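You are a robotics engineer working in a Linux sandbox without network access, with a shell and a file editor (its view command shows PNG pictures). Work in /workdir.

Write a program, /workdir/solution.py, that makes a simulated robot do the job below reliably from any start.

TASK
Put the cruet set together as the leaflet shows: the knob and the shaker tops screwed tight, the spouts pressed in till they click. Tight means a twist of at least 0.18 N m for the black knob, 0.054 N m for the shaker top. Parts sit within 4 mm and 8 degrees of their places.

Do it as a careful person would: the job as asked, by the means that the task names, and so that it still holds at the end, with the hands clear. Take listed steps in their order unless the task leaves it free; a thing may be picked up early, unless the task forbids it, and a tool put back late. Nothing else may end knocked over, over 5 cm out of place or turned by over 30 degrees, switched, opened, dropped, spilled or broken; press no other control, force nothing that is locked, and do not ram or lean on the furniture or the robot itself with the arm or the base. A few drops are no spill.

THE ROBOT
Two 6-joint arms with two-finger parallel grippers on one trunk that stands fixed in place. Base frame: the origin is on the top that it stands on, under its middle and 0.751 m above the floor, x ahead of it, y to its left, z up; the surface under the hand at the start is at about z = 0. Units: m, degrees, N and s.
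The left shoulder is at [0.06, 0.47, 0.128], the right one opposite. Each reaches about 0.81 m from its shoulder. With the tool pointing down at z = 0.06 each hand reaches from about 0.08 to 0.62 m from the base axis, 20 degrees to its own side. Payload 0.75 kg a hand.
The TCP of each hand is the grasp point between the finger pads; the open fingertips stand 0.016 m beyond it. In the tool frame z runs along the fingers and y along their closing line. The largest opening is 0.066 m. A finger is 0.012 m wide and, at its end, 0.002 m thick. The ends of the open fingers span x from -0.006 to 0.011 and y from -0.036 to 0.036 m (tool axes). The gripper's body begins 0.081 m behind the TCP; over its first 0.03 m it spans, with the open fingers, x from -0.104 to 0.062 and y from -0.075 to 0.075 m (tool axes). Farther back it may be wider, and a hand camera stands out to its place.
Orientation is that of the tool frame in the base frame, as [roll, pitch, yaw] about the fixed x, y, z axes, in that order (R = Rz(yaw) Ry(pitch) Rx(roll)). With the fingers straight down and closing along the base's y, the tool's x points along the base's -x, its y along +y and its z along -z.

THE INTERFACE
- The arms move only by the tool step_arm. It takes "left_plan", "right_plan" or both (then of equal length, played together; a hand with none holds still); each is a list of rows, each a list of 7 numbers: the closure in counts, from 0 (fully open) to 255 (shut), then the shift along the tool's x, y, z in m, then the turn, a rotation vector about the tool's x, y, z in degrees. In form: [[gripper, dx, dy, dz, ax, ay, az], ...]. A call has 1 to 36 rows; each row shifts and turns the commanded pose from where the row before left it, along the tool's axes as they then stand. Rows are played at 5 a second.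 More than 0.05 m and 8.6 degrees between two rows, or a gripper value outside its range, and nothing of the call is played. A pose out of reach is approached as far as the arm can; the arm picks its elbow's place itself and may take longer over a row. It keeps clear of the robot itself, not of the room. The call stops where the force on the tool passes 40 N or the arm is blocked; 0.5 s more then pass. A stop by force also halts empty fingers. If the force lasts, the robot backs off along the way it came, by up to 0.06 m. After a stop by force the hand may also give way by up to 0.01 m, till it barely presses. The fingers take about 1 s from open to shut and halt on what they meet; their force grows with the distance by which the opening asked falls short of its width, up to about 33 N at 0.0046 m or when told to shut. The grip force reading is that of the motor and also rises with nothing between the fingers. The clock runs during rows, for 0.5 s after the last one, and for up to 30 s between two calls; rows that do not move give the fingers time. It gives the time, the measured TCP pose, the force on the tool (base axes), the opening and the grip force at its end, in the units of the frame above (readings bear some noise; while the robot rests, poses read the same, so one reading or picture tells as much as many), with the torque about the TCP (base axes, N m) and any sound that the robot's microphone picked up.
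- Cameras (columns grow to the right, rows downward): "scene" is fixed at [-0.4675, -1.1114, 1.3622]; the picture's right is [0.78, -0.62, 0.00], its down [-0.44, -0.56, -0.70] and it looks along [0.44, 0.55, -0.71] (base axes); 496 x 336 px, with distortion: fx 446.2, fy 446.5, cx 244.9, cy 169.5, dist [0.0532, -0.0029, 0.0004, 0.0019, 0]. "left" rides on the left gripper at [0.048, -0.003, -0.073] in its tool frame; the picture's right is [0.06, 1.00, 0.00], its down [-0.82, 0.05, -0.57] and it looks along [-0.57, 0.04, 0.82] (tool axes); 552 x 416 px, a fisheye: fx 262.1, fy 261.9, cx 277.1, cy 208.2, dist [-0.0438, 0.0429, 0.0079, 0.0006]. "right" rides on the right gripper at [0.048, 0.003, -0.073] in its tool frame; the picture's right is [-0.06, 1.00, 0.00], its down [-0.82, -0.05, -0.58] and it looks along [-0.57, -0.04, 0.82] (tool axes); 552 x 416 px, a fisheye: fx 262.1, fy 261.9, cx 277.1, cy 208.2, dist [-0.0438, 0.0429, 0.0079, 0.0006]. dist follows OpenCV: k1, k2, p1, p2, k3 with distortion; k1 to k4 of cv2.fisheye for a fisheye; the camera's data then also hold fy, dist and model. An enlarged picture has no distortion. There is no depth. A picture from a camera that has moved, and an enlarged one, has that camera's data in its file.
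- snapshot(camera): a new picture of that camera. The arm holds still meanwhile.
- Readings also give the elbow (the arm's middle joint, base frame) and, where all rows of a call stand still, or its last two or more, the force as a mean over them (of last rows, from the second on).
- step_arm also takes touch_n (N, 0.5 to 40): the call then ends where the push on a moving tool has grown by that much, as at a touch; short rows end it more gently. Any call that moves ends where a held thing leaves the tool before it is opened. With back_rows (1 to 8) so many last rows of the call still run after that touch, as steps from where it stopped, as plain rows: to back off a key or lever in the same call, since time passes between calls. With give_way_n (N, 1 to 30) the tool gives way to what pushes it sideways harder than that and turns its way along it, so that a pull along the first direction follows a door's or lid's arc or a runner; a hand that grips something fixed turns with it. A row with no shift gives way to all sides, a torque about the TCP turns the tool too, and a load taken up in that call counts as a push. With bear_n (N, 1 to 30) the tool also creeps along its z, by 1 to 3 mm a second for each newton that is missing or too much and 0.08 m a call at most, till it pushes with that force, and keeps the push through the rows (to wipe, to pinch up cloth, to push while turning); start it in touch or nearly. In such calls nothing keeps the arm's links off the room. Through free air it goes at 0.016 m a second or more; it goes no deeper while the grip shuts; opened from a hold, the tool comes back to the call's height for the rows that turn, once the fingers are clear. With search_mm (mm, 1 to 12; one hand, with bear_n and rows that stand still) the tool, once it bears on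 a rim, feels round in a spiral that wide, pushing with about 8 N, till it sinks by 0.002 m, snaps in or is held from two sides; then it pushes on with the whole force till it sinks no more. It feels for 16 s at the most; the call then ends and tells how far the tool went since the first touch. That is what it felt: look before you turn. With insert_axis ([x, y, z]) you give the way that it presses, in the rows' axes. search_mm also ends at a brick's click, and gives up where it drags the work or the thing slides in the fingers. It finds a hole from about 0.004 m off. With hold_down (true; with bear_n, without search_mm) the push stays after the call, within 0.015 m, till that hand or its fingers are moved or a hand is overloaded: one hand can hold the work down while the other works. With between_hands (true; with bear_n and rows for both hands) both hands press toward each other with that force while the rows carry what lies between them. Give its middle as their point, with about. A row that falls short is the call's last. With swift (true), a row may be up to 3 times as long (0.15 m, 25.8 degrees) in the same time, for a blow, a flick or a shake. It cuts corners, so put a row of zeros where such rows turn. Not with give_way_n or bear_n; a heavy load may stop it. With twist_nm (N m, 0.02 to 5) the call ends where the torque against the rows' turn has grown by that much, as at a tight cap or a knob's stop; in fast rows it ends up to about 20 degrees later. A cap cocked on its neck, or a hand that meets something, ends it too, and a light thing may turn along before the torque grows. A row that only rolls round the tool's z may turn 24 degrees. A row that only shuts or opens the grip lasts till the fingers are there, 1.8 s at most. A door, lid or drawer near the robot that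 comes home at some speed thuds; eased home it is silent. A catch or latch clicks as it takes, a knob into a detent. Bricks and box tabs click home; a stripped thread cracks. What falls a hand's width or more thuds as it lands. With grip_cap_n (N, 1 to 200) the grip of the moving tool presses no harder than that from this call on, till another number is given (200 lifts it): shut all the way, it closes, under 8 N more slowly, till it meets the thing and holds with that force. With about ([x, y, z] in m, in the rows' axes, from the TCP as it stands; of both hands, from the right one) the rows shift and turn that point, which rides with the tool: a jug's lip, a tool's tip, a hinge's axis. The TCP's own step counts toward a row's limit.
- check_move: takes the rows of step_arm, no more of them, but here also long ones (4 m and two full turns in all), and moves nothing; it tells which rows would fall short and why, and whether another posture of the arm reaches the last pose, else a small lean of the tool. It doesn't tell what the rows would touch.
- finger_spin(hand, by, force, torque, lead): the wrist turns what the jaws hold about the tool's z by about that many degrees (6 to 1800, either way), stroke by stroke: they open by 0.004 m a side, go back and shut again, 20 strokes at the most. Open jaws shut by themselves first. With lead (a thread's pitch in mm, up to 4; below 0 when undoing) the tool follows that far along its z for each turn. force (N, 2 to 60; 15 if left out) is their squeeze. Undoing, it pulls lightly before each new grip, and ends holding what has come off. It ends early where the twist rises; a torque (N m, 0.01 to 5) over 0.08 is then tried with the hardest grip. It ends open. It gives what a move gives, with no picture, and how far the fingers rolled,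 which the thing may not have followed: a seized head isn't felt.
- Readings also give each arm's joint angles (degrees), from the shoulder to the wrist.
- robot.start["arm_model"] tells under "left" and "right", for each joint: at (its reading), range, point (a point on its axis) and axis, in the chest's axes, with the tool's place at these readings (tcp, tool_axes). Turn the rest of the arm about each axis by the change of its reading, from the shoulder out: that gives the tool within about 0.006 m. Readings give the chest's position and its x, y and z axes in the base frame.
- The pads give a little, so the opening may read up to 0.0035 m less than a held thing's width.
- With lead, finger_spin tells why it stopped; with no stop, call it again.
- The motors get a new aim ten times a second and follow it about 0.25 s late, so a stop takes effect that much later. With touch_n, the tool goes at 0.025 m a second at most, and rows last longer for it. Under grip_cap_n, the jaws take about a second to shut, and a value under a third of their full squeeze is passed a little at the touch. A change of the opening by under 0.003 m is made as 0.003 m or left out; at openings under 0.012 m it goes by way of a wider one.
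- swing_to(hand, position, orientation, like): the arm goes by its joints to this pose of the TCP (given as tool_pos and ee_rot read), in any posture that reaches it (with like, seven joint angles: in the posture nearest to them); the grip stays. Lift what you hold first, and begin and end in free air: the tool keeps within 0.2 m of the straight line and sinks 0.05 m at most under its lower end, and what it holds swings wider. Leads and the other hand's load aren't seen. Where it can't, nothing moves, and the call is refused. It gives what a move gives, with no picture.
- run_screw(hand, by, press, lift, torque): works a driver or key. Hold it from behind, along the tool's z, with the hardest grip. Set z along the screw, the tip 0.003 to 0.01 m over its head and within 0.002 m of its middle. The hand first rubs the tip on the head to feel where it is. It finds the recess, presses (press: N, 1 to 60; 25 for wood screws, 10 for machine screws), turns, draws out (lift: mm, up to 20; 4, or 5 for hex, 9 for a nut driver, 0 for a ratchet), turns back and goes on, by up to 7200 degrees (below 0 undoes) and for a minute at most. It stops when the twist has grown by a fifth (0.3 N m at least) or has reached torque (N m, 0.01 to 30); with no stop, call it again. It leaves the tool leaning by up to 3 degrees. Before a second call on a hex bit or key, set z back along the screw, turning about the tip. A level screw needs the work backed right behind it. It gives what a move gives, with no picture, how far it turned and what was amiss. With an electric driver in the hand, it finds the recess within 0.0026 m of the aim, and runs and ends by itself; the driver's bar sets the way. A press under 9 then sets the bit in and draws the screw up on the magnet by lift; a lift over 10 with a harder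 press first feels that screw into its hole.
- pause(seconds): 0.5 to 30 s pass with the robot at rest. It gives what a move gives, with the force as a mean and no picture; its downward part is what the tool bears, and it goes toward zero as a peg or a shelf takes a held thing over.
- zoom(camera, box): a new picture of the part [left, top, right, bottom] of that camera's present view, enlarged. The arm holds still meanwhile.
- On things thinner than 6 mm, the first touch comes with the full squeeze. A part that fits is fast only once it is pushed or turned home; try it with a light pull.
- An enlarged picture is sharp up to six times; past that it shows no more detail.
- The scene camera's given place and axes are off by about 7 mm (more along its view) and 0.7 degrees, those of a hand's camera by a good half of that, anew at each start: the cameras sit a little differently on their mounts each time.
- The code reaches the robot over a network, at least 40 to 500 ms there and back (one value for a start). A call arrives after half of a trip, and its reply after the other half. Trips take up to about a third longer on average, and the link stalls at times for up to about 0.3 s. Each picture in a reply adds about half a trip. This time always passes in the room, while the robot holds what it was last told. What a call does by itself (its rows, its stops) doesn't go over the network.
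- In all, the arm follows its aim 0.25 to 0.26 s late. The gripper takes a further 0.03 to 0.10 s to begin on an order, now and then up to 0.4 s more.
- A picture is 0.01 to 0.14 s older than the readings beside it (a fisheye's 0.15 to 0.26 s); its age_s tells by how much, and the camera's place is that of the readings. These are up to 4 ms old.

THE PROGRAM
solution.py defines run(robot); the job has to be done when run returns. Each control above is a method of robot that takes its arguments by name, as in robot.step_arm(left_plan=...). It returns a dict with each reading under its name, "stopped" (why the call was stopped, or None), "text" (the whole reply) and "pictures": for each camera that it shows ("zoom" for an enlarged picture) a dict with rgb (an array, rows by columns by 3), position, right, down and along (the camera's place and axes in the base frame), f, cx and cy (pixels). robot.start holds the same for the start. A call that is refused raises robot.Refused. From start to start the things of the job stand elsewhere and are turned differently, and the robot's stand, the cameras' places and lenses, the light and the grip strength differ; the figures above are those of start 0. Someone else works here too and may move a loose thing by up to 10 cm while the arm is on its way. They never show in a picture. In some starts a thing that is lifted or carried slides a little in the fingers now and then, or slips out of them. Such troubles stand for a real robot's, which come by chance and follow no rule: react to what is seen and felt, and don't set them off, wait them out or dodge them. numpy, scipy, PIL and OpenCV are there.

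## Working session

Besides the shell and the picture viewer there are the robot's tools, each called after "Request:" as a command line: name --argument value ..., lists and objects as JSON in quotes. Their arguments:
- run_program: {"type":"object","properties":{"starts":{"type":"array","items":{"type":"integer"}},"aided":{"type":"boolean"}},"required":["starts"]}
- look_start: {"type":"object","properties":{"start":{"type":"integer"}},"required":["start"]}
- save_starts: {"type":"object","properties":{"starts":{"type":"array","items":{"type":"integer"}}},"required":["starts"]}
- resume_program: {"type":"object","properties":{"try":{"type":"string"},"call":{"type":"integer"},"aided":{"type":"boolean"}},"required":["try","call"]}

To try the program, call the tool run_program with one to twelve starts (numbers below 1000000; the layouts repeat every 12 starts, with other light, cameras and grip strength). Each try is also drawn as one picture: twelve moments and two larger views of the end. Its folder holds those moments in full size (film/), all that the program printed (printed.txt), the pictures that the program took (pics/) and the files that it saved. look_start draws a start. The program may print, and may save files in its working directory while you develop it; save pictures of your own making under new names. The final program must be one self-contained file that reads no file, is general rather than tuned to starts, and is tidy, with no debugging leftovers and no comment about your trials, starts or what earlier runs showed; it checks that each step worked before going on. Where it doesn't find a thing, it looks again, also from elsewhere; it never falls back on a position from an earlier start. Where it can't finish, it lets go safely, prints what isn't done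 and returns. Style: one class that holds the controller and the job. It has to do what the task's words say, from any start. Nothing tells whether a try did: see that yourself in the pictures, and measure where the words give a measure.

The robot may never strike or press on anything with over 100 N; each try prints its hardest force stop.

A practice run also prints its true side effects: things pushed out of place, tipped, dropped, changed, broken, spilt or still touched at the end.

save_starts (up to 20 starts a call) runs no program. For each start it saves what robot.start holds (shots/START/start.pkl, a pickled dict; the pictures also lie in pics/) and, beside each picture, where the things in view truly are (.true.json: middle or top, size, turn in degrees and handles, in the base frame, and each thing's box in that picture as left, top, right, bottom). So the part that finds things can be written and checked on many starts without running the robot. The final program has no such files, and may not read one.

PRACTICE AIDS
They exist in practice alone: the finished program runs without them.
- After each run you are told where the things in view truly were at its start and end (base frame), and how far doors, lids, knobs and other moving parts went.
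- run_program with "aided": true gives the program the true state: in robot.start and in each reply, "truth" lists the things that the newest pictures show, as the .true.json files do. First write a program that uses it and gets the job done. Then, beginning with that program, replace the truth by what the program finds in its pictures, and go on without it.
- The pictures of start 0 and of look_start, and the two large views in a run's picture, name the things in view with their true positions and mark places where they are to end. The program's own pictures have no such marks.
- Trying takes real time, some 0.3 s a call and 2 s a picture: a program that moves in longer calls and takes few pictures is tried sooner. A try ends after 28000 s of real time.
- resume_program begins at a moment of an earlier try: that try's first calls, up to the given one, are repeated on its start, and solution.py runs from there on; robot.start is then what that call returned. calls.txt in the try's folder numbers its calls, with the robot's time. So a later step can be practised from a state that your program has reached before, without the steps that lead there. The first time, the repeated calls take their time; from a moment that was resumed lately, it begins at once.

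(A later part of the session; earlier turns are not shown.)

Request:
run_program --starts '[20,21,22,23,24,25]' --aided true

```text
start 20: the program ran to its end; ended at 3016 s after 1208 calls; force stops 0; side effects: none; picture: runs/044_start20/film.png
truly, at the start (base frame, m): cruet stand middle [0.325, -0.028, 0.091], turned 3.0 degrees; holed rack middle [0.376, 0.29, 0.036], turned -90.0 degrees; wooden stem middle [0.274, 0.39, 0.058], turned -90.0 degrees; white collar middle [0.269, 0.325, 0.015], turned -90.0 degrees; oil bottle middle [0.437, -0.18, 0.064], turned -179.0 degrees; vinegar bottle middle [0.427, -0.347, 0.064], turned 121.0 degrees; salt caster middle [0.336, -0.126, 0.03], turned 169.0 degrees; pepper caster middle [0.323, -0.259, 0.044], turned -37.0 degrees; sugar caster middle [0.315, -0.316, 0.044], turned -92.0 degrees; mustard pot middle [0.399, -0.27, 0.033], turned -90.0 degrees; blue liner middle [0.234, 0.169, 0.037], turned 18.0 degrees; mustard lid middle [0.187, 0.157, 0.018], turned 178.0 degrees; mustard dipper middle [0.219, -0.34, 0.05], turned -90.0 degrees; black knob middle [0.269, 0.26, 0.027], turned -90.0 degrees; pouring spout middle [0.257, -0.267, 0.022], turned 108.0 degrees; pouring spout middle [0.182, -0.286, 0.022], turned -110.0 degrees
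truly, at the end (base frame, m): cruet stand middle [0.255, 0.016, 0.091], turned -123.0 degrees; holed rack middle [0.255, 0.016, 0.04], turned -123.0 degrees; wooden stem middle [0.265, 0.009, 0.113], turned 130.0 degrees; white collar middle [0.266, 0.009, 0.166], turned -52.0 degrees; oil bottle middle [0.322, 0.056, 0.068], turned -26.0 degrees; vinegar bottle middle [0.246, -0.061, 0.068], turned -175.0 degrees; salt caster middle [0.266, 0.102, 0.048], turned -78.0 degrees; pepper caster middle [0.237, 0.059, 0.048], turned -44.0 degrees; sugar caster middle [0.208, 0.016, 0.048], turned 74.0 degrees; mustard pot middle [0.181, -0.027, 0.037], turned 160.0 degrees; blue liner middle [0.18, -0.028, 0.046], turned -18.0 degrees; mustard lid middle [0.18, -0.028, 0.074], turned -12.0 degrees; mustard dipper middle [0.178, -0.028, 0.078], turned 27.0 degrees; black knob middle [0.265, 0.009, 0.188], turned 165.0 degrees; pouring spout middle [0.246, -0.061, 0.134], turned 35.0 degrees; pouring spout middle [0.322, 0.056, 0.134], turned 57.0 degrees

start 21: the program ran to its end; ended at 2710 s after 1032 calls; force stops 0; side effects: none; picture: runs/044_start21/film.png
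truly, at the start (base frame, m): cruet stand middle [0.335, 0.006, 0.091], turned 167.0 degrees; holed rack middle [0.376, 0.29, 0.036], turned -90.0 degrees; wooden stem middle [0.274, 0.39, 0.058], turned -90.0 degrees; white collar middle [0.269, 0.325, 0.015], turned -90.0 degrees; oil bottle middle [0.396, -0.234, 0.064], turned -36.0 degrees; vinegar bottle middle [0.425, -0.309, 0.064], turned 22.0 degrees; salt caster middle [0.298, -0.438, 0.018], turned -1.0 degrees; pepper caster middle [0.399, -0.384, 0.044], turned 30.0 degrees; sugar caster middle [0.304, -0.303, 0.044], turned 95.0 degrees; mustard pot middle [0.464, -0.143, 0.027], turned 25.0 degrees; blue liner middle [0.233, 0.183, 0.037], turned 18.0 degrees; mustard lid middle [0.17, 0.205, 0.013], turned 52.0 degrees; mustard dipper middle [0.219, -0.34, 0.05], turned -90.0 degrees; black knob middle [0.269, 0.26, 0.027], turned -90.0 degrees; pouring spout middle [0.265, -0.212, 0.022], turned 29.0 degrees; pouring spout middle [0.171, -0.339, 0.013], turned -139.0 degrees
truly, at the end (base frame, m): cruet stand middle [0.256, -0.026, 0.091], turned -98.0 degrees; holed rack middle [0.256, -0.026, 0.04], turned -98.0 degrees; wooden stem middle [0.268, -0.028, 0.113], turned 128.0 degrees; white collar middle [0.268, -0.028, 0.166], turned -36.0 degrees; oil bottle middle [0.301, 0.038, 0.068], turned 0.0 degrees; vinegar bottle middle [0.279, -0.101, 0.068], turned 53.0 degrees; salt caster middle [0.298, -0.438, 0.018], turned -1.0 degrees; pepper caster middle [0.399, -0.384, 0.044], turned 30.0 degrees; sugar caster middle [0.304, -0.303, 0.044], turned 95.0 degrees; mustard pot middle [0.464, -0.143, 0.027], turned 25.0 degrees; blue liner middle [0.233, 0.183, 0.037], turned 18.0 degrees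; mustard lid middle [0.17, 0.205, 0.013], turned 52.0 degrees; mustard dipper middle [0.219, -0.34, 0.05], turned -90.0 degrees; black knob middle [0.268, -0.028, 0.188], turned -62.0 degrees; pouring spout middle [0.265, -0.212, 0.022], turned 29.0 degrees; pouring spout middle [0.301, 0.039, 0.135], turned -173.0 degrees
Setback: the rack does not go into its place
Setback: the spout 1 does not sit in its place
Setback: the spout 1 is nowhere to be seen
Setback: the spout 1 is nowhere to be seen
Setback: no free way for the right arm
Setback: no free way for the right arm
Setback: no free way for the right arm
Giving up (too many setbacks). Not in place: spout 1, spout 2, salt, pepper, sugar, top 1, top 2, top 3, pot, liner, lid, dipper.

start 22: the program ran to its end; ended at 2740 s after 1005 calls; force stops 1, the hardest at 58 N; side effects: none; picture: runs/044_start22/film.png
truly, at the start (base frame, m): cruet stand middle [0.253, -0.004, 0.091], turned 155.0 degrees; holed rack middle [0.376, 0.29, 0.036], turned -90.0 degrees; wooden stem middle [0.274, 0.39, 0.058], turned -90.0 degrees; white collar middle [0.269, 0.325, 0.015], turned -90.0 degrees; oil bottle middle [0.38, -0.264, 0.064], turned 164.0 degrees; vinegar bottle middle [0.354, -0.171, 0.064], turned 94.0 degrees; salt caster middle [0.499, -0.172, 0.018], turned -92.0 degrees; pepper caster middle [0.321, -0.283, 0.044], turned -175.0 degrees; sugar caster middle [0.309, -0.345, 0.044], turned -90.0 degrees; mustard pot middle [0.495, -0.289, 0.018], turned 84.0 degrees; blue liner middle [0.274, 0.19, 0.037], turned -90.0 degrees; mustard lid middle [0.209, 0.19, 0.018], turned -90.0 degrees; mustard dipper middle [0.219, -0.34, 0.05], turned -90.0 degrees; black knob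 middle [0.269, 0.26, 0.027], turned -90.0 degrees; pouring spout middle [0.261, -0.289, 0.022], turned 164.0 degrees; pouring spout middle [0.122, -0.289, 0.012], turned -54.0 degrees
truly, at the end (base frame, m): cruet stand middle [0.263, 0.008, 0.091], turned -119.0 degrees; holed rack middle [0.263, 0.007, 0.04], turned -119.0 degrees; wooden stem middle [0.273, 0.002, 0.113], turned -110.0 degrees; white collar middle [0.273, 0.002, 0.166], turned -103.0 degrees; oil bottle middle [0.326, 0.054, 0.068], turned 177.0 degrees; vinegar bottle middle [0.26, -0.071, 0.068], turned 108.0 degrees; salt caster middle [0.499, -0.172, 0.018], turned -92.0 degrees; pepper caster middle [0.321, -0.283, 0.044], turned -175.0 degrees; sugar caster middle [0.309, -0.345, 0.044], turned -90.0 degrees; mustard pot middle [0.495, -0.289, 0.018], turned 84.0 degrees; blue liner middle [0.274, 0.19, 0.037], turned -90.0 degrees; mustard lid middle [0.209, 0.19, 0.018], turned -90.0 degrees; mustard dipper middle [0.219, -0.34, 0.05], turned -90.0 degrees; black knob middle [0.274, 0.002, 0.188], turned -101.0 degrees; pouring spout middle [0.259, -0.07, 0.135], turned -25.0 degrees; pouring spout middle [0.326, 0.054, 0.134], turned -79.0 degrees
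Setback: the left arm was stopped: stopped in row 6 (left hand): the held thing left the tool; the commanded pose is now the measured one
Setback: the spout 2 does not sit in its place
Setback: the spout 2 is nowhere to be seen
Setback: the spout 2 is nowhere to be seen
Setback: no free way for the left arm
Setback: no free way for the left arm
Setback: the left arm was stopped: stopped in row 22 (left hand): the force on the tool passed its limit at 58 N (the readings are from after the stop) (hand on the robot's body); the commanded pose is now the measured one
Giving up (too many setbacks). Not in place: spout 2, salt, pepper, sugar, top 1, top 2, top 3, pot, liner, lid, dipper.

start 23: the program ran to its end; ended at 2758 s after 911 calls; force stops 0; side effects: none; picture: runs/044_start23/film.png
truly, at the start (base frame, m): cruet stand middle [0.225, 0.011, 0.091], turned 20.0 degrees; holed rack middle [0.376, 0.29, 0.036], turned -90.0 degrees; wooden stem middle [0.274, 0.39, 0.058], turned -90.0 degrees; white collar middle [0.269, 0.325, 0.015], turned -90.0 degrees; oil bottle middle [0.399, -0.195, 0.064], turned -90.0 degrees; vinegar bottle middle [0.38, -0.363, 0.064], turned 177.0 degrees; salt caster middle [0.316, -0.159, 0.044], turned -160.0 degrees; pepper caster middle [0.335, -0.227, 0.044], turned -75.0 degrees; sugar caster middle [0.283, -0.326, 0.044], turned -7.0 degrees; mustard pot middle [0.398, -0.248, 0.033], turned 90.0 degrees; blue liner middle [0.413, 0.107, 0.014], turned 179.0 degrees; mustard lid middle [0.169, 0.165, 0.012], turned 59.0 degrees; mustard dipper middle [0.219, -0.34, 0.05], turned -90.0 degrees; black knob middle [0.258, 0.235, 0.027], turned 74.0 degrees; pouring spout middle [0.148, -0.219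, 0.012], turned 122.0 degrees; pouring spout middle [0.157, -0.323, 0.012], turned -147.0 degrees
truly, at the end (base frame, m): cruet stand middle [0.249, 0.008, 0.091], turned -97.0 degrees; holed rack middle [0.262, -0.09, 0.038], turned -141.0 degrees; wooden stem middle [0.274, 0.39, 0.058], turned -90.0 degrees; white collar middle [0.269, 0.325, 0.015], turned -90.0 degrees; oil bottle middle [0.405, -0.198, 0.064], turned -83.0 degrees; vinegar bottle middle [0.38, -0.363, 0.064], turned 177.0 degrees; salt caster middle [0.346, -0.192, 0.028], turned -124.0 degrees; pepper caster middle [0.334, -0.228, 0.044], turned -75.0 degrees; sugar caster middle [0.283, -0.326, 0.044], turned -7.0 degrees; mustard pot middle [0.398, -0.248, 0.033], turned 90.0 degrees; blue liner middle [0.414, 0.107, 0.014], turned 177.0 degrees; mustard lid middle [0.168, 0.165, 0.012], turned 59.0 degrees; mustard dipper middle [0.219, -0.34, 0.05], turned -90.0 degrees; black knob middle [0.258, 0.235, 0.027], turned 74.0 degrees; pouring spout middle [0.148, -0.219, 0.012], turned 122.0 degrees; pouring spout middle [0.157, -0.323, 0.012], turned -147.0 degrees
Setback: the right arm was stopped: stopped in row 6 (left hand): the held thing left the tool; the commanded pose is now the measured one
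Setback: the rack is nowhere to be seen
Setback: the set is nowhere to be seen
Setback: the set is nowhere to be seen
Setback: the set is nowhere to be seen
Setback: the set is nowhere to be seen
Giving up (too many setbacks). Not in place: rack, stem, collar, knob, oil, vinegar, spout 1, spout 2, salt, pepper, sugar, top 1, top 2, top 3, pot, liner, lid, dipper.

start 24: the program ran to its end; ended at 1324 s after 534 calls; force stops 0; side effects: none; picture: runs/044_start24/film.png
truly, at the start (base frame, m): cruet stand middle [0.282, 0.007, 0.091], turned -92.0 degrees; holed rack middle [0.376, 0.29, 0.036], turned -90.0 degrees; wooden stem middle [0.274, 0.39, 0.058], turned -90.0 degrees; white collar middle [0.269, 0.325, 0.015], turned -90.0 degrees; oil bottle middle [0.419, -0.165, 0.064], turned 56.0 degrees; vinegar bottle middle [0.437, -0.453, 0.022], turned -177.0 degrees; salt caster middle [0.339, -0.18, 0.044], turned -75.0 degrees; pepper caster middle [0.324, -0.256, 0.044], turned 153.0 degrees; sugar caster middle [0.12, -0.344, 0.018], turned -87.0 degrees; mustard pot middle [0.49, -0.246, 0.018], turned -88.0 degrees; blue liner middle [0.257, 0.211, 0.037], turned 113.0 degrees; mustard lid middle [0.205, 0.168, 0.018], turned -93.0 degrees; mustard dipper middle [0.219, -0.34, 0.05], turned -90.0 degrees; black knob middle [0.269, 0.26, 0.027], turned -90.0 degrees; pouring spout middle [0.285, -0.339, 0.022], turned -114.0 degrees; pouring spout middle [0.251, -0.241, 0.022], turned 102.0 degrees
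truly, at the end (base frame, m): cruet stand middle [0.257, 0.006, 0.091], turned -90.0 degrees; holed rack middle [0.392, -0.039, 0.026], turned -132.0 degrees; wooden stem middle [0.274, 0.391, 0.058], turned -90.0 degrees; white collar middle [0.269, 0.325, 0.015], turned -90.0 degrees; vinegar bottle middle [0.437, -0.453, 0.022], turned -177.0 degrees; salt caster middle [0.339, -0.18, 0.044], turned -75.0 degrees; pepper caster middle [0.324, -0.256, 0.044], turned 153.0 degrees; sugar caster middle [0.12, -0.344, 0.018], turned -87.0 degrees; mustard pot middle [0.49, -0.246, 0.018], turned -88.0 degrees; blue liner middle [0.257, 0.211, 0.037], turned 114.0 degrees; mustard lid middle [0.205, 0.168, 0.018], turned -93.0 degrees; mustard dipper middle [0.219, -0.34, 0.05], turned -90.0 degrees; black knob middle [0.269, 0.26, 0.027], turned -90.0 degrees; pouring spout middle [0.285, -0.339, 0.022], turned -116.0 degrees; pouring spout middle [0.251, -0.241, 0.022], turned 91.0 degrees; shaker top middle [0.209, 0.39, 0.019], turned -90.0 degrees
Setback: the stand is not at the work place
Setback: the left arm was stopped: stopped in row 1 (left hand): the held thing left the tool; the commanded pose is now the measured one
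Setback: the rack is nowhere to be seen
Setback: the rack is nowhere to be seen
Setback: the rack is nowhere to be seen
Setback: the rack is nowhere to be seen
Setback: the rack is nowhere to be seen
Giving up (too many setbacks). Not in place: rack, stem, collar, knob, oil, vinegar, spout 1, spout 2, salt, pepper, sugar, top 1, top 2, top 3, pot, liner, lid, dipper.

start 25: the program ran to its end; ended at 607 s after 258 calls; force stops 0; side effects: none; picture: runs/044_start25/film.png
truly, at the start (base frame, m): cruet stand middle [0.335, -0.004, 0.091], turned -163.0 degrees; holed rack middle [0.376, 0.29, 0.036], turned -90.0 degrees; wooden stem middle [0.274, 0.39, 0.058], turned -90.0 degrees; white collar middle [0.269, 0.325, 0.015], turned -90.0 degrees; oil bottle middle [0.353, -0.172, 0.064], turned -134.0 degrees; vinegar bottle middle [0.418, -0.348, 0.064], turned 60.0 degrees; salt caster middle [0.271, -0.201, 0.044], turned 145.0 degrees; pepper caster middle [0.309, -0.27, 0.044], turned -90.0 degrees; sugar caster middle [0.299, -0.336, 0.044], turned -114.0 degrees; mustard pot middle [0.365, -0.278, 0.033], turned -49.0 degrees; blue liner middle [0.256, 0.185, 0.037], turned -23.0 degrees; mustard lid middle [0.171, 0.198, 0.013], turned -78.0 degrees; mustard dipper middle [0.219, -0.34, 0.05], turned -90.0 degrees; black knob middle [0.269, 0.26, 0.027], turned -90.0 degrees; pouring spout middle [0.177, -0.253, 0.022], turned -141.0 degrees; pouring spout middle [0.132, -0.282, 0.012], turned 179.0 degrees
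truly, at the end (base frame, m): cruet stand middle [0.25, 0.006, 0.091], turned -90.0 degrees; holed rack middle [0.438, 0.041, 0.027], turned -105.0 degrees; wooden stem middle [0.274, 0.39, 0.058], turned -90.0 degrees; white collar middle [0.269, 0.325, 0.015], turned -90.0 degrees; oil bottle middle [0.353, -0.172, 0.064], turned -134.0 degrees; vinegar bottle middle [0.418, -0.348, 0.064], turned 60.0 degrees; salt caster middle [0.271, -0.201, 0.044], turned 145.0 degrees; pepper caster middle [0.309, -0.27, 0.044], turned -90.0 degrees; sugar caster middle [0.299, -0.336, 0.044], turned -114.0 degrees; mustard pot middle [0.365, -0.278, 0.033], turned -49.0 degrees; blue liner middle [0.256, 0.185, 0.037], turned -23.0 degrees; mustard lid middle [0.171, 0.198, 0.013], turned -78.0 degrees; mustard dipper middle [0.219, -0.34, 0.05], turned -90.0 degrees; black knob middle [0.269, 0.26, 0.027], turned -90.0 degrees; pouring spout middle [0.177, -0.253, 0.022], turned -141.0 degrees; pouring spout middle [0.132, -0.282, 0.012], turned 179.0 degrees
Setback: the left arm was stopped: stopped in row 36 (left hand): the held thing left the tool; the commanded pose is now the measured one
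Setback: the rack was not gripped properly
Setback: the rack was not gripped properly
Setback: the rack was not gripped properly
Setback: the rack was not gripped properly
Setback: the rack was not gripped properly
Giving up (too many setbacks). Not in place: rack, stem, collar, knob, oil, vinegar, spout 1, spout 2, salt, pepper, sugar, top 1, top 2, top 3, pot, liner, lid, dipper.
```

```bash
cd /workdir && ls && wc -l src/*.py && ls runs | tail -12 && cat sm.sh lo.sh mk.sh
```

```text
__pycache__
cal1.py
cam.py
conv.py
dev.py
dev2.py
devlib.py
dumplog.py
e1.py
e2.py
e3.py
e4.py
e5.py
e6.py
e7.py
ed.py
fitq.py
kin.py
lagfit.py
lib.py
lo.sh
mk.sh
mkres.py
mksv.py
mont.py
mt.py
pics
rect.py
runs
sfm.py
shots
sm.sh
solution.py
src
src_bak1
src_bak2
src_bak3
src_old
st_insp.py
start0
sv
t1.py
t_a.py
t_b.py
t_balls.py
t_c.py
t_cal.py
t_cal2.py
t_cal3.py
t_cal4.py
t_col.py
t_dim.py
t_dry.py
t_fit.py
t_fit2.py
t_g.py
t_inv.py
t_inv0.py
t_k.py
t_l.py
t_m.py
t_map.py
t_map2.py
t_map3.py
t_o2.py
t_opt.py
t_opt2.py
t_ortho.py
t_plan.py
t_prof.py
t_r.py
t_s2.py
t_shots.py
t_sp.py
t_survey.py
t_tr.py
t_votes.py
tr.py
v
x1.py
x2.py
x3.py
x4.py
x5.py
xf.py
xl.py
xp.py
xr.py
   196 src/a_head.py
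   119 src/a_world.py
   335 src/a_x_shapes.py
   404 src/b_motion.py
   144 src/c_calib.py
   247 src/c_vision.py
   229 src/c_where.py
    74 src/d_survey.py
    97 src/e_grasp.py
   454 src/f_handle.py
   101 src/g_screw.py
   173 src/h_job.py
     4 src/z_run.py
  2577 total
043_start19
043_start20
043_start21
043_start22
043_start23
043_start24
044_start20
044_start21
044_start22
044_start23
044_start24
044_start25
#!/bin/bash
# sm.sh RUN : the notable lines of all starts of a run
for r in $(ls -d runs/$1_* | sort -V); do echo "## $r"; grep -hE "${2:-SETBACK|STOP|SEARCH|WRONG|PARK|CRASH|Error|END|TIME CAP|SOUND.*(thud|crack)}" $r/out.txt | sed "s/\(right\|left\) joints allow a turn about the tool's z of: \[[^]]*\]//g" | cut -c1-${3:-170} | head -${4:-14}; done
#!/bin/bash
# lo.sh [run] : the log of a run, without the routine lines
r=${1:-$(ls -d runs/* | tail -1)}; cat $r/out.txt | sed "s/right joints allow a turn about the tool's z of: \[[^]]*\]//; s/left joints allow a turn about the tool's z of: \[[^]]*\]//" | grep -vE "${2:-  (register|steer|check_gr|check_grip|reach_for|sight_in|lower) }" | cut -c1-200; ls $r | grep ck_ | tr '\n' ' '
#!/bin/bash
# mk.sh [experiment.py] [checkpoint]
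cd /workdir; cat src/[a-y]*.py dev.py $1 > solution.py
if [ -n "$2" ]; then realpath $2 > resume.txt; else rm -f resume.txt; fi
python3 -m py_compile solution.py
```

```bash
cd /workdir && cat src/f_handle.py
```

```text
    # ------------------------------------------------------------------ looking closely

    def nearest_first(self, point):
        return sorted(self.arms, key=lambda arm: norm(point - arm.shoulder))

    def close_view(self, centre, radius, solids, worth):
        """An enlarged picture of a place from the direction of most worth, in a list that is empty if there is none."""
        points = centre + 0.5 * min(radius, 0.03) * np.vstack([heading(np.arange(5) * 0.4 * np.pi), UP])
        for arm in self.nearest_first(centre):
            if not arm.held and self.go_and_see(arm, points, worth, solids, 0.12 + radius):
                return [self.zoom(arm, centre, radius)]
        return []

    @staticmethod
    def from_a_new_side(views, centre, rise):
        """The worth of lines of sight: best at the given rise and square to those of the pictures so far."""
        sides = [unit((view.centre - centre)[:2]) for view in views]
        return lambda sights: -6 * (sights[:, 2] - rise) ** 2 - 2 * sum(dot(unit(sights[:, :2]), side) ** 2 for side in sides)

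    def set_on_ground(self, thing):
        """Make a thing's pose agree with its resting on what lies under it."""
        if thing.frame[2, 2] > np.cos(4 * DEG):
            self.shift_thing(thing, np.zeros(3), turn_onto(thing.frame[:, 2], UP), middle_of(thing))
        if thing.shape.turned:
            gap = distance_to(self.scenery([thing.name]), thing.position + thing.shape.hull @ thing.frame.T, 0.02).min()
            thing.position = thing.position - UP * gap * (abs(gap) < 0.004)

    @staticmethod
    def shift_thing(thing, shift, rotation, pivot):
        thing.position, thing.frame = pivot + shift + rotation @ (thing.position - pivot), rotation @ thing.frame

    def turn_over(self, thing):
        self.shift_thing(thing, np.zeros(3), turn(np.pi * thing.frame[:, 0]), middle_of(thing))

    def inspect(self, thing):
        """Look at a thing from two sides or more and note exactly how it lies; tells whether it is there."""
        shape, centre, solids, views = thing.shape, middle_of(thing), self.scenery([thing.name]), []
        frames = LOOSE_ATTITUDES if shape.turned else turn_about(2, np.arange(-12, 13, 2) * DEG) @ thing.frame
        radius, reversible = shape.reach + 0.012, shape.name in ("stem", "collar")
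        for _ in range(2):
            views += self.close_view(centre, radius, solids, self.from_a_new_side(views, centre, 0.6))
        fit = self.fit_near(shape, centre, views, solids, frames, 0.011)
        if fit is None or fit.merit < 0.2 and fit.support < 0.5:
            return False
        if not self.convinces(fit) or shape.turned and not reversible and (fit.lead < 0.04 or fit.support < 0.62):
            end = unit(fit.frame[:, 2] * np.sign(fit.frame[2, 2] + 0.5) + 0.7 * UP)
            views += self.close_view(middle_of(fit), radius, solids, lambda sights: 4 * sights @ end)
            fit = self.fit_near(shape, middle_of(fit), views, solids, frames, 0.008)
        if fit is None or not self.convinces(fit):
            return False
        thing.position, thing.frame = fit.position, fit.frame
        if reversible and thing.frame[2, 2] < 0:
            self.turn_over(thing)
        if shape.turned:
            thing.frame = frame_along(thing.frame[:, 2])
        self.set_on_ground(thing)
        return True

    def locate(self, name):
        """A loose thing with its present pose; it is searched for if it is not where it was."""
        thing, arms = self.things.get(name), self.arms
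        if thing and not any(self.inspect(thing) for _ in range(1 if thing.shape.turned else 2)):
            arms = self.nearest_first(self.things.pop(name).position)
        self.search_for([name], arms)
        if name not in self.things:
            raise Setback("the %s is nowhere to be seen" % name)
        return self.things[name]

    def locate_set(self):
        """Measure again where the stand is; all that is on it counts as one thing meanwhile."""
        parts = {name: self.things.pop(name) for name in ["stand"] + self.fitted}
        base = parts.get("rack", parts["stand"])
        origin, attitude = base.position, base.frame
        solids = np.vstack([self.solids_of(part) for part in parts.values()])
        solids = placed_solids(solids, -origin @ attitude, attitude.T)
        SHAPES["set"] = finish_shape(Record(**{**vars(base.shape), "name": "set", "solids": solids}))
        self.things["set"] = Record(name="set", shape=SHAPES["set"], position=origin, frame=attitude)
        try:
            found = self.locate("set")
        finally:
            self.things.pop("set", None)
            self.things.update(parts)
        shift, twist = (found.position - origin) * [1, 1, 0], turn_vector(found.frame @ attitude.T) * UP
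        trust = 0.4 if norm(shift) < 0.004 and norm(twist) < 1.2 * DEG else 1
        for part in parts.values():
            self.shift_thing(part, trust * shift, turn(trust * twist), origin)

    # ------------------------------------------------------------------ picking up and setting down

    def steer(self, arm, position, frame, tolerance, step=0.008, point=np.zeros(3)):
        """Move straight to a pose in free air, and correct until a point of the tool is where it should be."""
        for _ in range(4):
            self.move_straight(arm, position, frame, step)
            origin, attitude = self.pose(arm)
            if norm((origin + attitude @ point - position - frame @ point) * [1, 1, 0.6]) < tolerance:
                return

    @staticmethod
    def grasp_pose(thing, grasp, back=0.0):
        frame = thing.frame @ grasp.frame
        return thing.position + thing.frame @ grasp.position - back * frame[:, 2], frame

    def look_again(self, arm, thing, prior, span):
        """Correct a thing's pose by one enlarged picture from the hand that is at it."""
        view = self.zoom(arm, middle_of(thing), thing.shape.reach + 0.01)
        view.slack = scatter(0.35)
        seen = self.refine(thing, [view], self.scenery([thing.name]), 1.5 * MM, prior, span)
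        if seen.support < 0.3:
            raise Setback("the %s is not where it was" % thing.name)
        thing.position, thing.frame = seen.position, seen.frame
        if holder := self.holder_of(thing):
            self.hold(holder, thing)

    def reach_for(self, thing, grasp, back, prior):
        """Bring the open fingers round a thing, from some way back."""
        arm = grasp.arm
        self.travel(arm, inverse(arm, *self.grasp_pose(thing, grasp, back))[0])
        self.set_opening(arm, grasp.width + 2 * grasp.play)
        self.look_again(arm, thing, prior, 0.007)
        self.steer(arm, *self.grasp_pose(thing, grasp, 0.7 * grasp.retreat), 1.5 * MM)
        self.steer(arm, *self.grasp_pose(thing, grasp), 1.6 * MM)

    def grip(self, thing, grasp, force):
        """Shut the fingers; that centres the thing between them."""
        arm = grasp.arm
        arm.grasp = grasp
        self.set_opening(arm, 0, grip_cap_n=force)
        if not -4.5 * MM < arm.opening - grasp.width < 2.5 * MM or arm.opening < 2 * MM:
            raise Setback("the %s was not gripped properly" % thing.name)
        position, frame = self.pose(arm)
        contact, across = thing.position + grasp.height * thing.frame[:, 2], frame[:, 1]
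        axis = thing.frame[:, 2] - across * (thing.frame[:, 2] @ across)
        self.shift_thing(thing, across * ((position - contact) @ across), turn_onto(thing.frame[:, 2], axis), contact)
        self.hold(arm, thing)

    def pick(self, thing, grasp):
        """Take a thing and lift it clear."""
        arm = grasp.arm
        self.reach_for(thing, grasp, grasp.retreat, belief((2.5, 2.5, 1), 0.7))
        self.grip(thing, grasp, GRIP_FORCE if thing.shape.turned else HARD_GRIP)
        self.lift_out(arm, 0.025)
        self.check_grip(arm)

    def lift_out(self, arm, least):
        """Raise the held thing straight up, by so much at least and right out of its seat if it is in there."""
        thing = arm.held.thing
        if thing.name in STEPS and STEPS[thing.name].carrier in ("stand", *self.fitted):
            seat = self.seat_of(thing.name)
            if norm((thing.position - seat.position)[:2]) < 0.012:
                least = max(least, seat.depth + 2 * HOVER - self.height_over(arm, seat))
        if least > 0:
            self.move_straight(arm, self.pose(arm)[0] + least * UP, step=0.007, free=False)

    def hand_over(self, giver, seconds):
        """Pass the held thing to the other hand, which takes it with one of the given grasps; tells whether one fits."""
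        thing = giver.held.thing
        plan = self.plan_handover(thing, self.present_grasp(giver), seconds)
        if plan is None:
            return False
        self.travel(giver, plan.posture, step=0.026)
        self.check_grip(giver)
        self.reach_for(thing, plan.grasp, plan.grasp.retreat + STANDOFF, belief(2.5, 0.7))
        self.grip(thing, plan.grasp, GRIP_FORCE)
        self.release(giver, STANDOFF)
        self.rest(giver)
        self.check_grip(giver.other)
        return True

    def room_round(self, thing, rooms=(AMPLE, NARROW, TIGHT)):
        """The first of the rooms with which a thing can be gripped, or None."""
        return next((room for room in rooms if any(self.rank_grasps(arm, thing, room=room) for arm in self.arms)), None)

    def first_grasp(self, thing, goal=None, rise=0.0):
        """The best grasp that serves for taking a thing to a goal, else one from which the other hand can take it over."""
        def best(*purpose):
            grasps = [grasp for arm in self.arms for grasp in self.rank_grasps(arm, thing, *purpose, room=room)[:8]]
            return sorted(grasps, key=lambda grasp: -grasp.merit)

        room = self.room_round(thing)
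        if not room:
            raise Setback("there is no way to grip the %s" % thing.name)
        choices = best(goal, rise)[:1]
        if goal and thing.shape.turned and not (choices and choices[0].merit > 0.6):
            firsts = best()
            seconds = {arm.name: self.rank_grasps(arm.other, thing, goal, rise, room=None)[:24] for arm in self.arms}
            for first in firsts:
                if self.plan_handover(thing, first, seconds[first.arm.name]):
                    return first
        return (choices or best())[0]

    def loose_things(self, apart_from):
        return [self.things[name] for name in self.to_do() if name in self.things and self.things[name] is not apart_from]

    def in_the_way(self, thing):
        """The loose things that lean on a large one, or the fewest neighbours without which a thing could be gripped."""
        others = sorted(self.loose_things(thing), key=lambda other: -self.overlap(other, self.solids_of(thing)) + 0.1 * norm(
            middle_of(other) - middle_of(thing)))
        if not thing.shape.turned and (leaning := [other for other in others if self.overlap(other, self.solids_of(thing)) > -0.002]):
            return leaning
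        for group in [()] + [(other,) for other in others[:4]] + list(itertools.combinations(others[:3], 2)):
            for other in group:
                del self.things[other.name]
            room = self.room_round(thing, (NARROW,))
            self.things.update({other.name: other for other in group})
            if room:
                return group
        return ()

    def set_aside(self, things):
        """Move those of the things that can be gripped to free places; tells whether there were any."""
        things = [thing for thing in things if thing.shape.turned and self.room_round(thing)]
        for thing in things:
            thing = self.locate(thing.name)
            self.pick(thing, self.first_grasp(thing))
            self.park(self.holder_of(thing))
        return bool(things)

    def fetch(self, thing, goal, rise):
        """Get a thing into a hand that can lower it to a goal, passing it between the hands if need be; returns that arm."""
        if not self.holder_of(thing):
            self.pick(thing, self.first_grasp(thing, goal, rise))
        for _ in range(4):
            arm = self.holder_of(thing)
            if self.plan_release(arm, goal, rise) is not None:
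                return arm
            if not (thing.shape.turned and (self.hand_over(arm, self.rank_grasps(arm.other, thing, goal, rise, room=None)[:24])
                                            or self.hand_over(arm, self.rank_grasps(arm.other, thing, room=None)[:60]))):
                break
        self.park(self.holder_of(thing))
        raise Setback("the %s cannot be put in place as it was held" % thing.name)

    @staticmethod
    def has_load(arm):
        return arm.held and arm.opening > max(arm.grasp.width - 5 * MM, 2 * MM)

    def spin_seen(self, thing, view, solids):
        """The attitude of a thing that may have turned about its own axis between the fingers."""
        angles = np.arange(-100, 101, 2) * DEG
        frames = thing.frame @ turn_about(2, angles)
        votes = [self.edge_votes(Record(shape=thing.shape, position=thing.position, frame=frame), view, solids, 0.004)[0].max()
                 for frame in frames]
        return frames[np.argmax((np.array(votes) + 1) * (1 + 0.2 * np.exp(-abs(angles) / (15 * DEG))))]

    def check_grip(self, arm):
        """See whether the held thing is still in the fingers, and how it sits there."""
        thing, tool = arm.held.thing, self.pose(arm)[1]
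        view = self.zoom(arm, middle_of(thing), thing.shape.reach + 0.012)
        if not self.has_load(arm):
            raise Setback("the %s has slipped out of the fingers" % thing.name)
        view.slack, solids = scatter(0.35), self.scenery([thing.name])
        if not thing.shape.turned:
            thing.frame = self.spin_seen(thing, view, solids)
        fit = self.refine(thing, [view], solids, 1.5 * MM, belief((1.5, 0.6, 1.5), (0.6, 1.5, 1.5), tool), 0.004)
        if fit.support < 0.68 and thing.name != "stand":
            frames = turn(np.outer(np.arange(-36, 37, 3) * DEG, tool[:, 1])) @ thing.frame
            for guess in self.search(thing.shape, middle_of(thing), [view], frames, 0.014, solids, (-1, 1)):
                guess.position -= tool[:, 1] * ((middle_of(guess) - middle_of(thing)) @ tool[:, 1])
                slid = self.refine(guess, [view], solids, 2 * MM, belief((5, 0.6, 5), (0.6, 5, 0.6), tool), 0.003)
                fit = slid if slid.support > fit.support + 0.06 else fit
        if fit.support < 0.3 and thing.shape.turned:
            raise Setback("the %s does not sit well in the fingers" % thing.name)
        thing.position, thing.frame = fit.position, fit.frame
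        self.hold(arm, thing)

    @staticmethod
    def tool_for(arm, position, frame):
        """The TCP pose that puts the held thing at a pose."""
        attitude = frame @ arm.held.frame.T
        return position - attitude @ arm.held.position, attitude

    def release(self, arm, standoff=0.0):
        """Let go, and back the fingers away from the thing."""
        arm.held = None
        self.set_opening(arm, arm.grasp.width + 2 * RELEASE_PLAY)
        position, frame = self.pose(arm)
        self.move_straight(arm, position - (arm.grasp.retreat + standoff) * frame[:, 2], frame, 0.008)

    def level_route(self, arm, goal):
        """A way to a posture on which the held thing only turns about the vertical, or None."""
        start = self.joints(arm)
        (origin, attitude), (position, frame) = forward(arm, start), forward(arm, goal)
        change = frame @ attitude.T
        yaw, share = np.arctan2(change[1, 0] - change[0, 1], change[0, 0] + change[1, 1]), np.linspace(0, 1, 16)
        tilts = turn(share[:, None] * turn_vector(turn_about(2, -yaw) @ change))
        balls, solids = self.moving_balls(arm), self.obstacles(arm)
        needed = min(self.clearance(arm, np.array([start, goal]), balls, solids).min() - MM, 0.015)
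        for up, way in itertools.product((0, 0.02, 0.04, 0.07, 0.11), (yaw, yaw - np.sign(yaw) * 2 * np.pi)):
            points = origin + share[:, None] * (position - origin)
            points[:, 2] = points[:, 2].max() + up
            corners, slack = inverse(arm, points, turn_about(2, share * way) @ tilts @ attitude)
            corners = [start, *corners, goal]
            if slack.min() > -3 * DEG and abs(np.diff(corners, axis=0)).max() < 70 * DEG and \
                    self.clearance(arm, self.joint_path(arm, corners, 0.012), balls, solids).min() > needed:
                return corners
        return None

    def carry(self, arm, position, frame):
        """Bring the held thing to a pose, the last part of the way from above; it may shift in the fingers meanwhile."""
        for _ in range(3):
            tool, attitude = self.tool_for(arm, position, frame)
            above, slack = inverse(arm, tool + np.array([[0.018], [0.009], [0]]) * UP, np.array([attitude] * 3))
            if slack.max() < -3 * DEG:
                raise Setback("the %s is out of reach of its place as it is held" % arm.held.thing.name)
            goal = above[np.argmax(slack > min(0, slack.max() - DEG))]
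            corners = None if arm.held.thing.shape.turned else self.level_route(arm, goal)
            if corners:
                self.drive(arm, corners, 0.018)
            else:
                self.travel(arm, goal, 0.02, 0.026)
            self.check_grip(arm)
            if norm(turn_vector(self.tool_for(arm, position, frame)[1] @ attitude.T)) < 6 * DEG:
                break
        self.move_straight(arm, *self.tool_for(arm, position, frame), 0.008)

    def set_down(self, arm, position, frame):
        thing = arm.held.thing
        self.carry(arm, position + 0.012 * UP, frame)
        self.move_straight(arm, *self.tool_for(arm, position - MM * UP, frame), 0.003, free=False)
        self.release(arm)
        thing.position, thing.frame = np.r_[thing.position[:2], position[2]], turn_onto(thing.frame[:, 2], frame[:, 2]) @ thing.frame

    def park(self, arm):
        """Set the held thing down on a free patch of a board, upright if the grasp allows."""
        thing, shape = arm.held.thing, arm.held.thing.shape
        solids = self.scenery([thing.name])
        spots = np.vstack([self.things[name].position + self.random.uniform((-0.1, -0.085, 0.01), (0.1, 0.085, 0.01), (60, 3))
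                           @ self.things[name].frame.T for name in BOARDS])
        room = distance_to(solids[solids[:, 2] > 0.008], spots + 0.01 * UP, 0.1) - 0.15 * norm(spots - arm.shoulder)
        for lying, spot in itertools.product((False, True)[:1 + shape.turned], spots[np.argsort(-room)[:12]]):
            frame = frame_along(heading(self.random.uniform(0, 2 * np.pi))) if lying else turn_about(2, self.random.uniform(0, 2 * np.pi))
            position = spot - frame @ shape.middle * [1, 1, 0] - UP * (shape.hull @ frame[2]).min()
            frame = self.plan_release(arm, Record(position=position, frame=frame), 0.02)
            if frame is not None and self.overlap(Record(shape=shape, position=position + 0.006 * UP, frame=frame), solids) < -0.004:
                return self.set_down(arm, position, frame)
        self.put_down_here(arm)

    def put_down_here(self, arm):
        """Lower the held thing straight down until it or the hand is about to touch, and let go."""
        position, frame = self.pose(arm)
        path, slack = inverse(arm, position - np.arange(0, position[2], 0.003)[:, None] * UP, frame)
        clear = (self.clearance(arm, path, self.moving_balls(arm), self.obstacles(arm)) > 0) & (slack > -3 * DEG)
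        self.follow(arm, path[:np.argmin(np.r_[clear, False]) + 1], free=False)
        self.release(arm)

    # ------------------------------------------------------------------ putting parts in place

    def register(self, views, thing):
        """Correct pictures from one camera pose so that a thing lies in them where it is believed to be."""
        views[0].slack = scatter(2.2)
        fit = self.refine(thing, views[:1], self.scenery([thing.name]), 1.2 * MM, belief(0.01, 0.01))
        if fit.support < 0.3 or fit.tally[0, 1] < 8:
            return []
        for view in views:
            view.centre, view.slack = view.centre - fit.shifts[0][0], fit.shifts[0][1] + scatter(0.1)
        return views

    def sight_in(self, arm, seat):
        """Measure where the held part hangs against its seat, from two sides."""
        part, views = arm.held.thing, []
        mouth = seat.position + seat.depth * seat.frame[:, 2]
        if part.name == "rack":
            mouth = mouth + RACK_PLATE * UP
        points = np.vstack([mouth + 0.012 * heading(np.arange(6) * np.pi / 3) + height * UP for height in (-0.004, 0.022)])
        solids = self.scenery([part.name, seat.carrier.name])
        for camera in [arm] * part.shape.turned + [arm.other] * 3:
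            worth = self.from_a_new_side(views, mouth, 0.3 * part.shape.turned)
            if camera is not arm and not self.go_and_see(camera, points, worth, solids, 0.2):
                break
            pictures = [self.zoom(camera, mouth + 0.005 * UP, 0.036)]
            if part.shape.reach > 0.03 and camera is not arm:
                pictures.append(self.zoom(camera, middle_of(part), part.shape.reach + 0.008))
            views += self.register(pictures, seat.carrier)
            if views:
                fit = self.refine(part, views, self.scenery([part.name]), 1.2 * MM, belief(3, 1.2), 0.006)
                lever = np.hstack([np.eye(3), skew(middle_of(fit) - mouth)])[:2]
                if fit.support > 0.35 and np.linalg.eigvalsh(lever @ fit.spread @ lever.T).max() < (0.65 * MM) ** 2 and camera is not arm:
                    self.shift_thing(part, np.zeros(3), fit.frame @ part.frame.T, self.pose(arm)[0])
                    self.hold(arm, part)
                    seat.position = seat.position + part.position - fit.position
                    return
        raise Setback("the %s cannot be seen over its place" % part.name)

    def line_up(self, arm, name):
        """Bring the held part exactly over its seat; returns the seat, turned as the part is."""
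        seat = self.seat_of(name)
        seat.frame = self.plan_release(arm, seat, seat.depth + HOVER)
        rise = seat.depth + (HOVER if arm.held.thing.shape.turned else 3 * HOVER)
        self.carry(arm, seat.position + rise * UP, seat.frame)
        self.sight_in(arm, seat)
        self.steer(arm, *self.tool_for(arm, seat.position + (seat.depth + 0.004) * UP, seat.frame), MM, point=arm.held.position)
        return seat

    def height_over(self, arm, seat):
        return (arm.held.thing.position - seat.position) @ seat.frame[:, 2]

    def lower(self, arm, seat, height, step):
        """Lower the held part to a height over its seat; returns by how much it falls short."""
        self.move_straight(arm, *self.tool_for(arm, seat.position + height * seat.frame[:, 2], seat.frame), step, free=False)
        return self.height_over(arm, seat) - height

    def circle(self, arm, seat, height, radius):
        """Rub the held part once round a small circle while aiming at a height over its seat.

        Low down, where its legs may stand on the tray's rim, the rack is turned to and fro instead.
        """
        position, frame = self.tool_for(arm, seat.position + height * seat.frame[:, 2], seat.frame)
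        around = np.vstack([heading(self.random.uniform(0, 2 * np.pi) + np.arange(10) * np.pi / 4), np.zeros(3)]) * radius
        wobble = arm.held.thing.name == "rack" and height < 0.012
        spins = turn_about(2, around[:, 0] / MM * 2 * DEG * wobble)
        positions = seat.position + spins @ (position - seat.position) + around * (0.2 if wobble else 1)
        self.follow(arm, inverse(arm, positions, spins @ frame)[0], free=False)
        return self.height_over(arm, seat) - height

    def feed(self, arm, seat, goal, enough=0.0):
        """Lower the held part to a height over its seat in short steps, and rub it round where it catches above enough."""
        part = arm.held.thing
        while (height := self.height_over(arm, seat)) > goal + 2 * MM:
            stride = 0.009 if height > seat.depth - 0.02 else 0.014
            caught = self.lower(arm, seat, max(height - stride, goal - 2.5 * MM), 0.004) > 2.2 * MM
            height = self.height_over(arm, seat)
            for radius, deeper in RUBS:
                if caught and height > goal + 2 * MM:
                    self.circle(arm, seat, height - deeper, radius)
                    caught = self.height_over(arm, seat) > max(height - 2.2 * MM, goal + 2 * MM)
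            if caught and self.height_over(arm, seat) > max(goal + 2 * MM, enough):
                raise Setback("the %s does not go into its place" % part.name)
            if caught:
                return
            if height < seat.depth - 2 * MM:
                offset = part.position - seat.position
                seat.position += 0.5 * (offset - seat.frame[:, 2] * (offset @ seat.frame[:, 2]))

    def press_in(self, part, seat):
        """Push a part down ever harder till it is home, clicks or cannot be pushed harder; tells whether it clicked."""
        if not self.holder_of(part):
            grasp = self.first_grasp(part)
            self.reach_for(part, grasp, grasp.retreat, belief(2, 1))
            self.grip(part, grasp, GRIP_FORCE)
        arm, push, clicked, spare = self.holder_of(part), 6, False, 3
        self.set_opening(arm, 0, grip_cap_n=HARD_GRIP)
        arm.held.engaged = True
        position, frame = self.pose(arm)
        while push < 40 and spare and not clicked and self.reply[arm.name + "_ft_force"][2] < 33:
            position[2] = self.pose(arm)[0][2]
            self.follow(arm, [inverse(arm, position, frame)[0]], free=False, push=push)
            clicked = "snap" in str(self.reply.get("heard"))
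            if self.pose(arm)[0][2] > position[2] - 4 * MM:
                push += 3
            spare -= part.shape.name != "spout" and self.height_over(arm, seat) < 2 * MM
        self.follow(arm, [self.joints(arm)], free=False)
        if self.height_over(arm, seat) > STARTED[part.shape.name]:
            raise Setback("the %s cannot be pressed in" % part.name)
        return clicked
```

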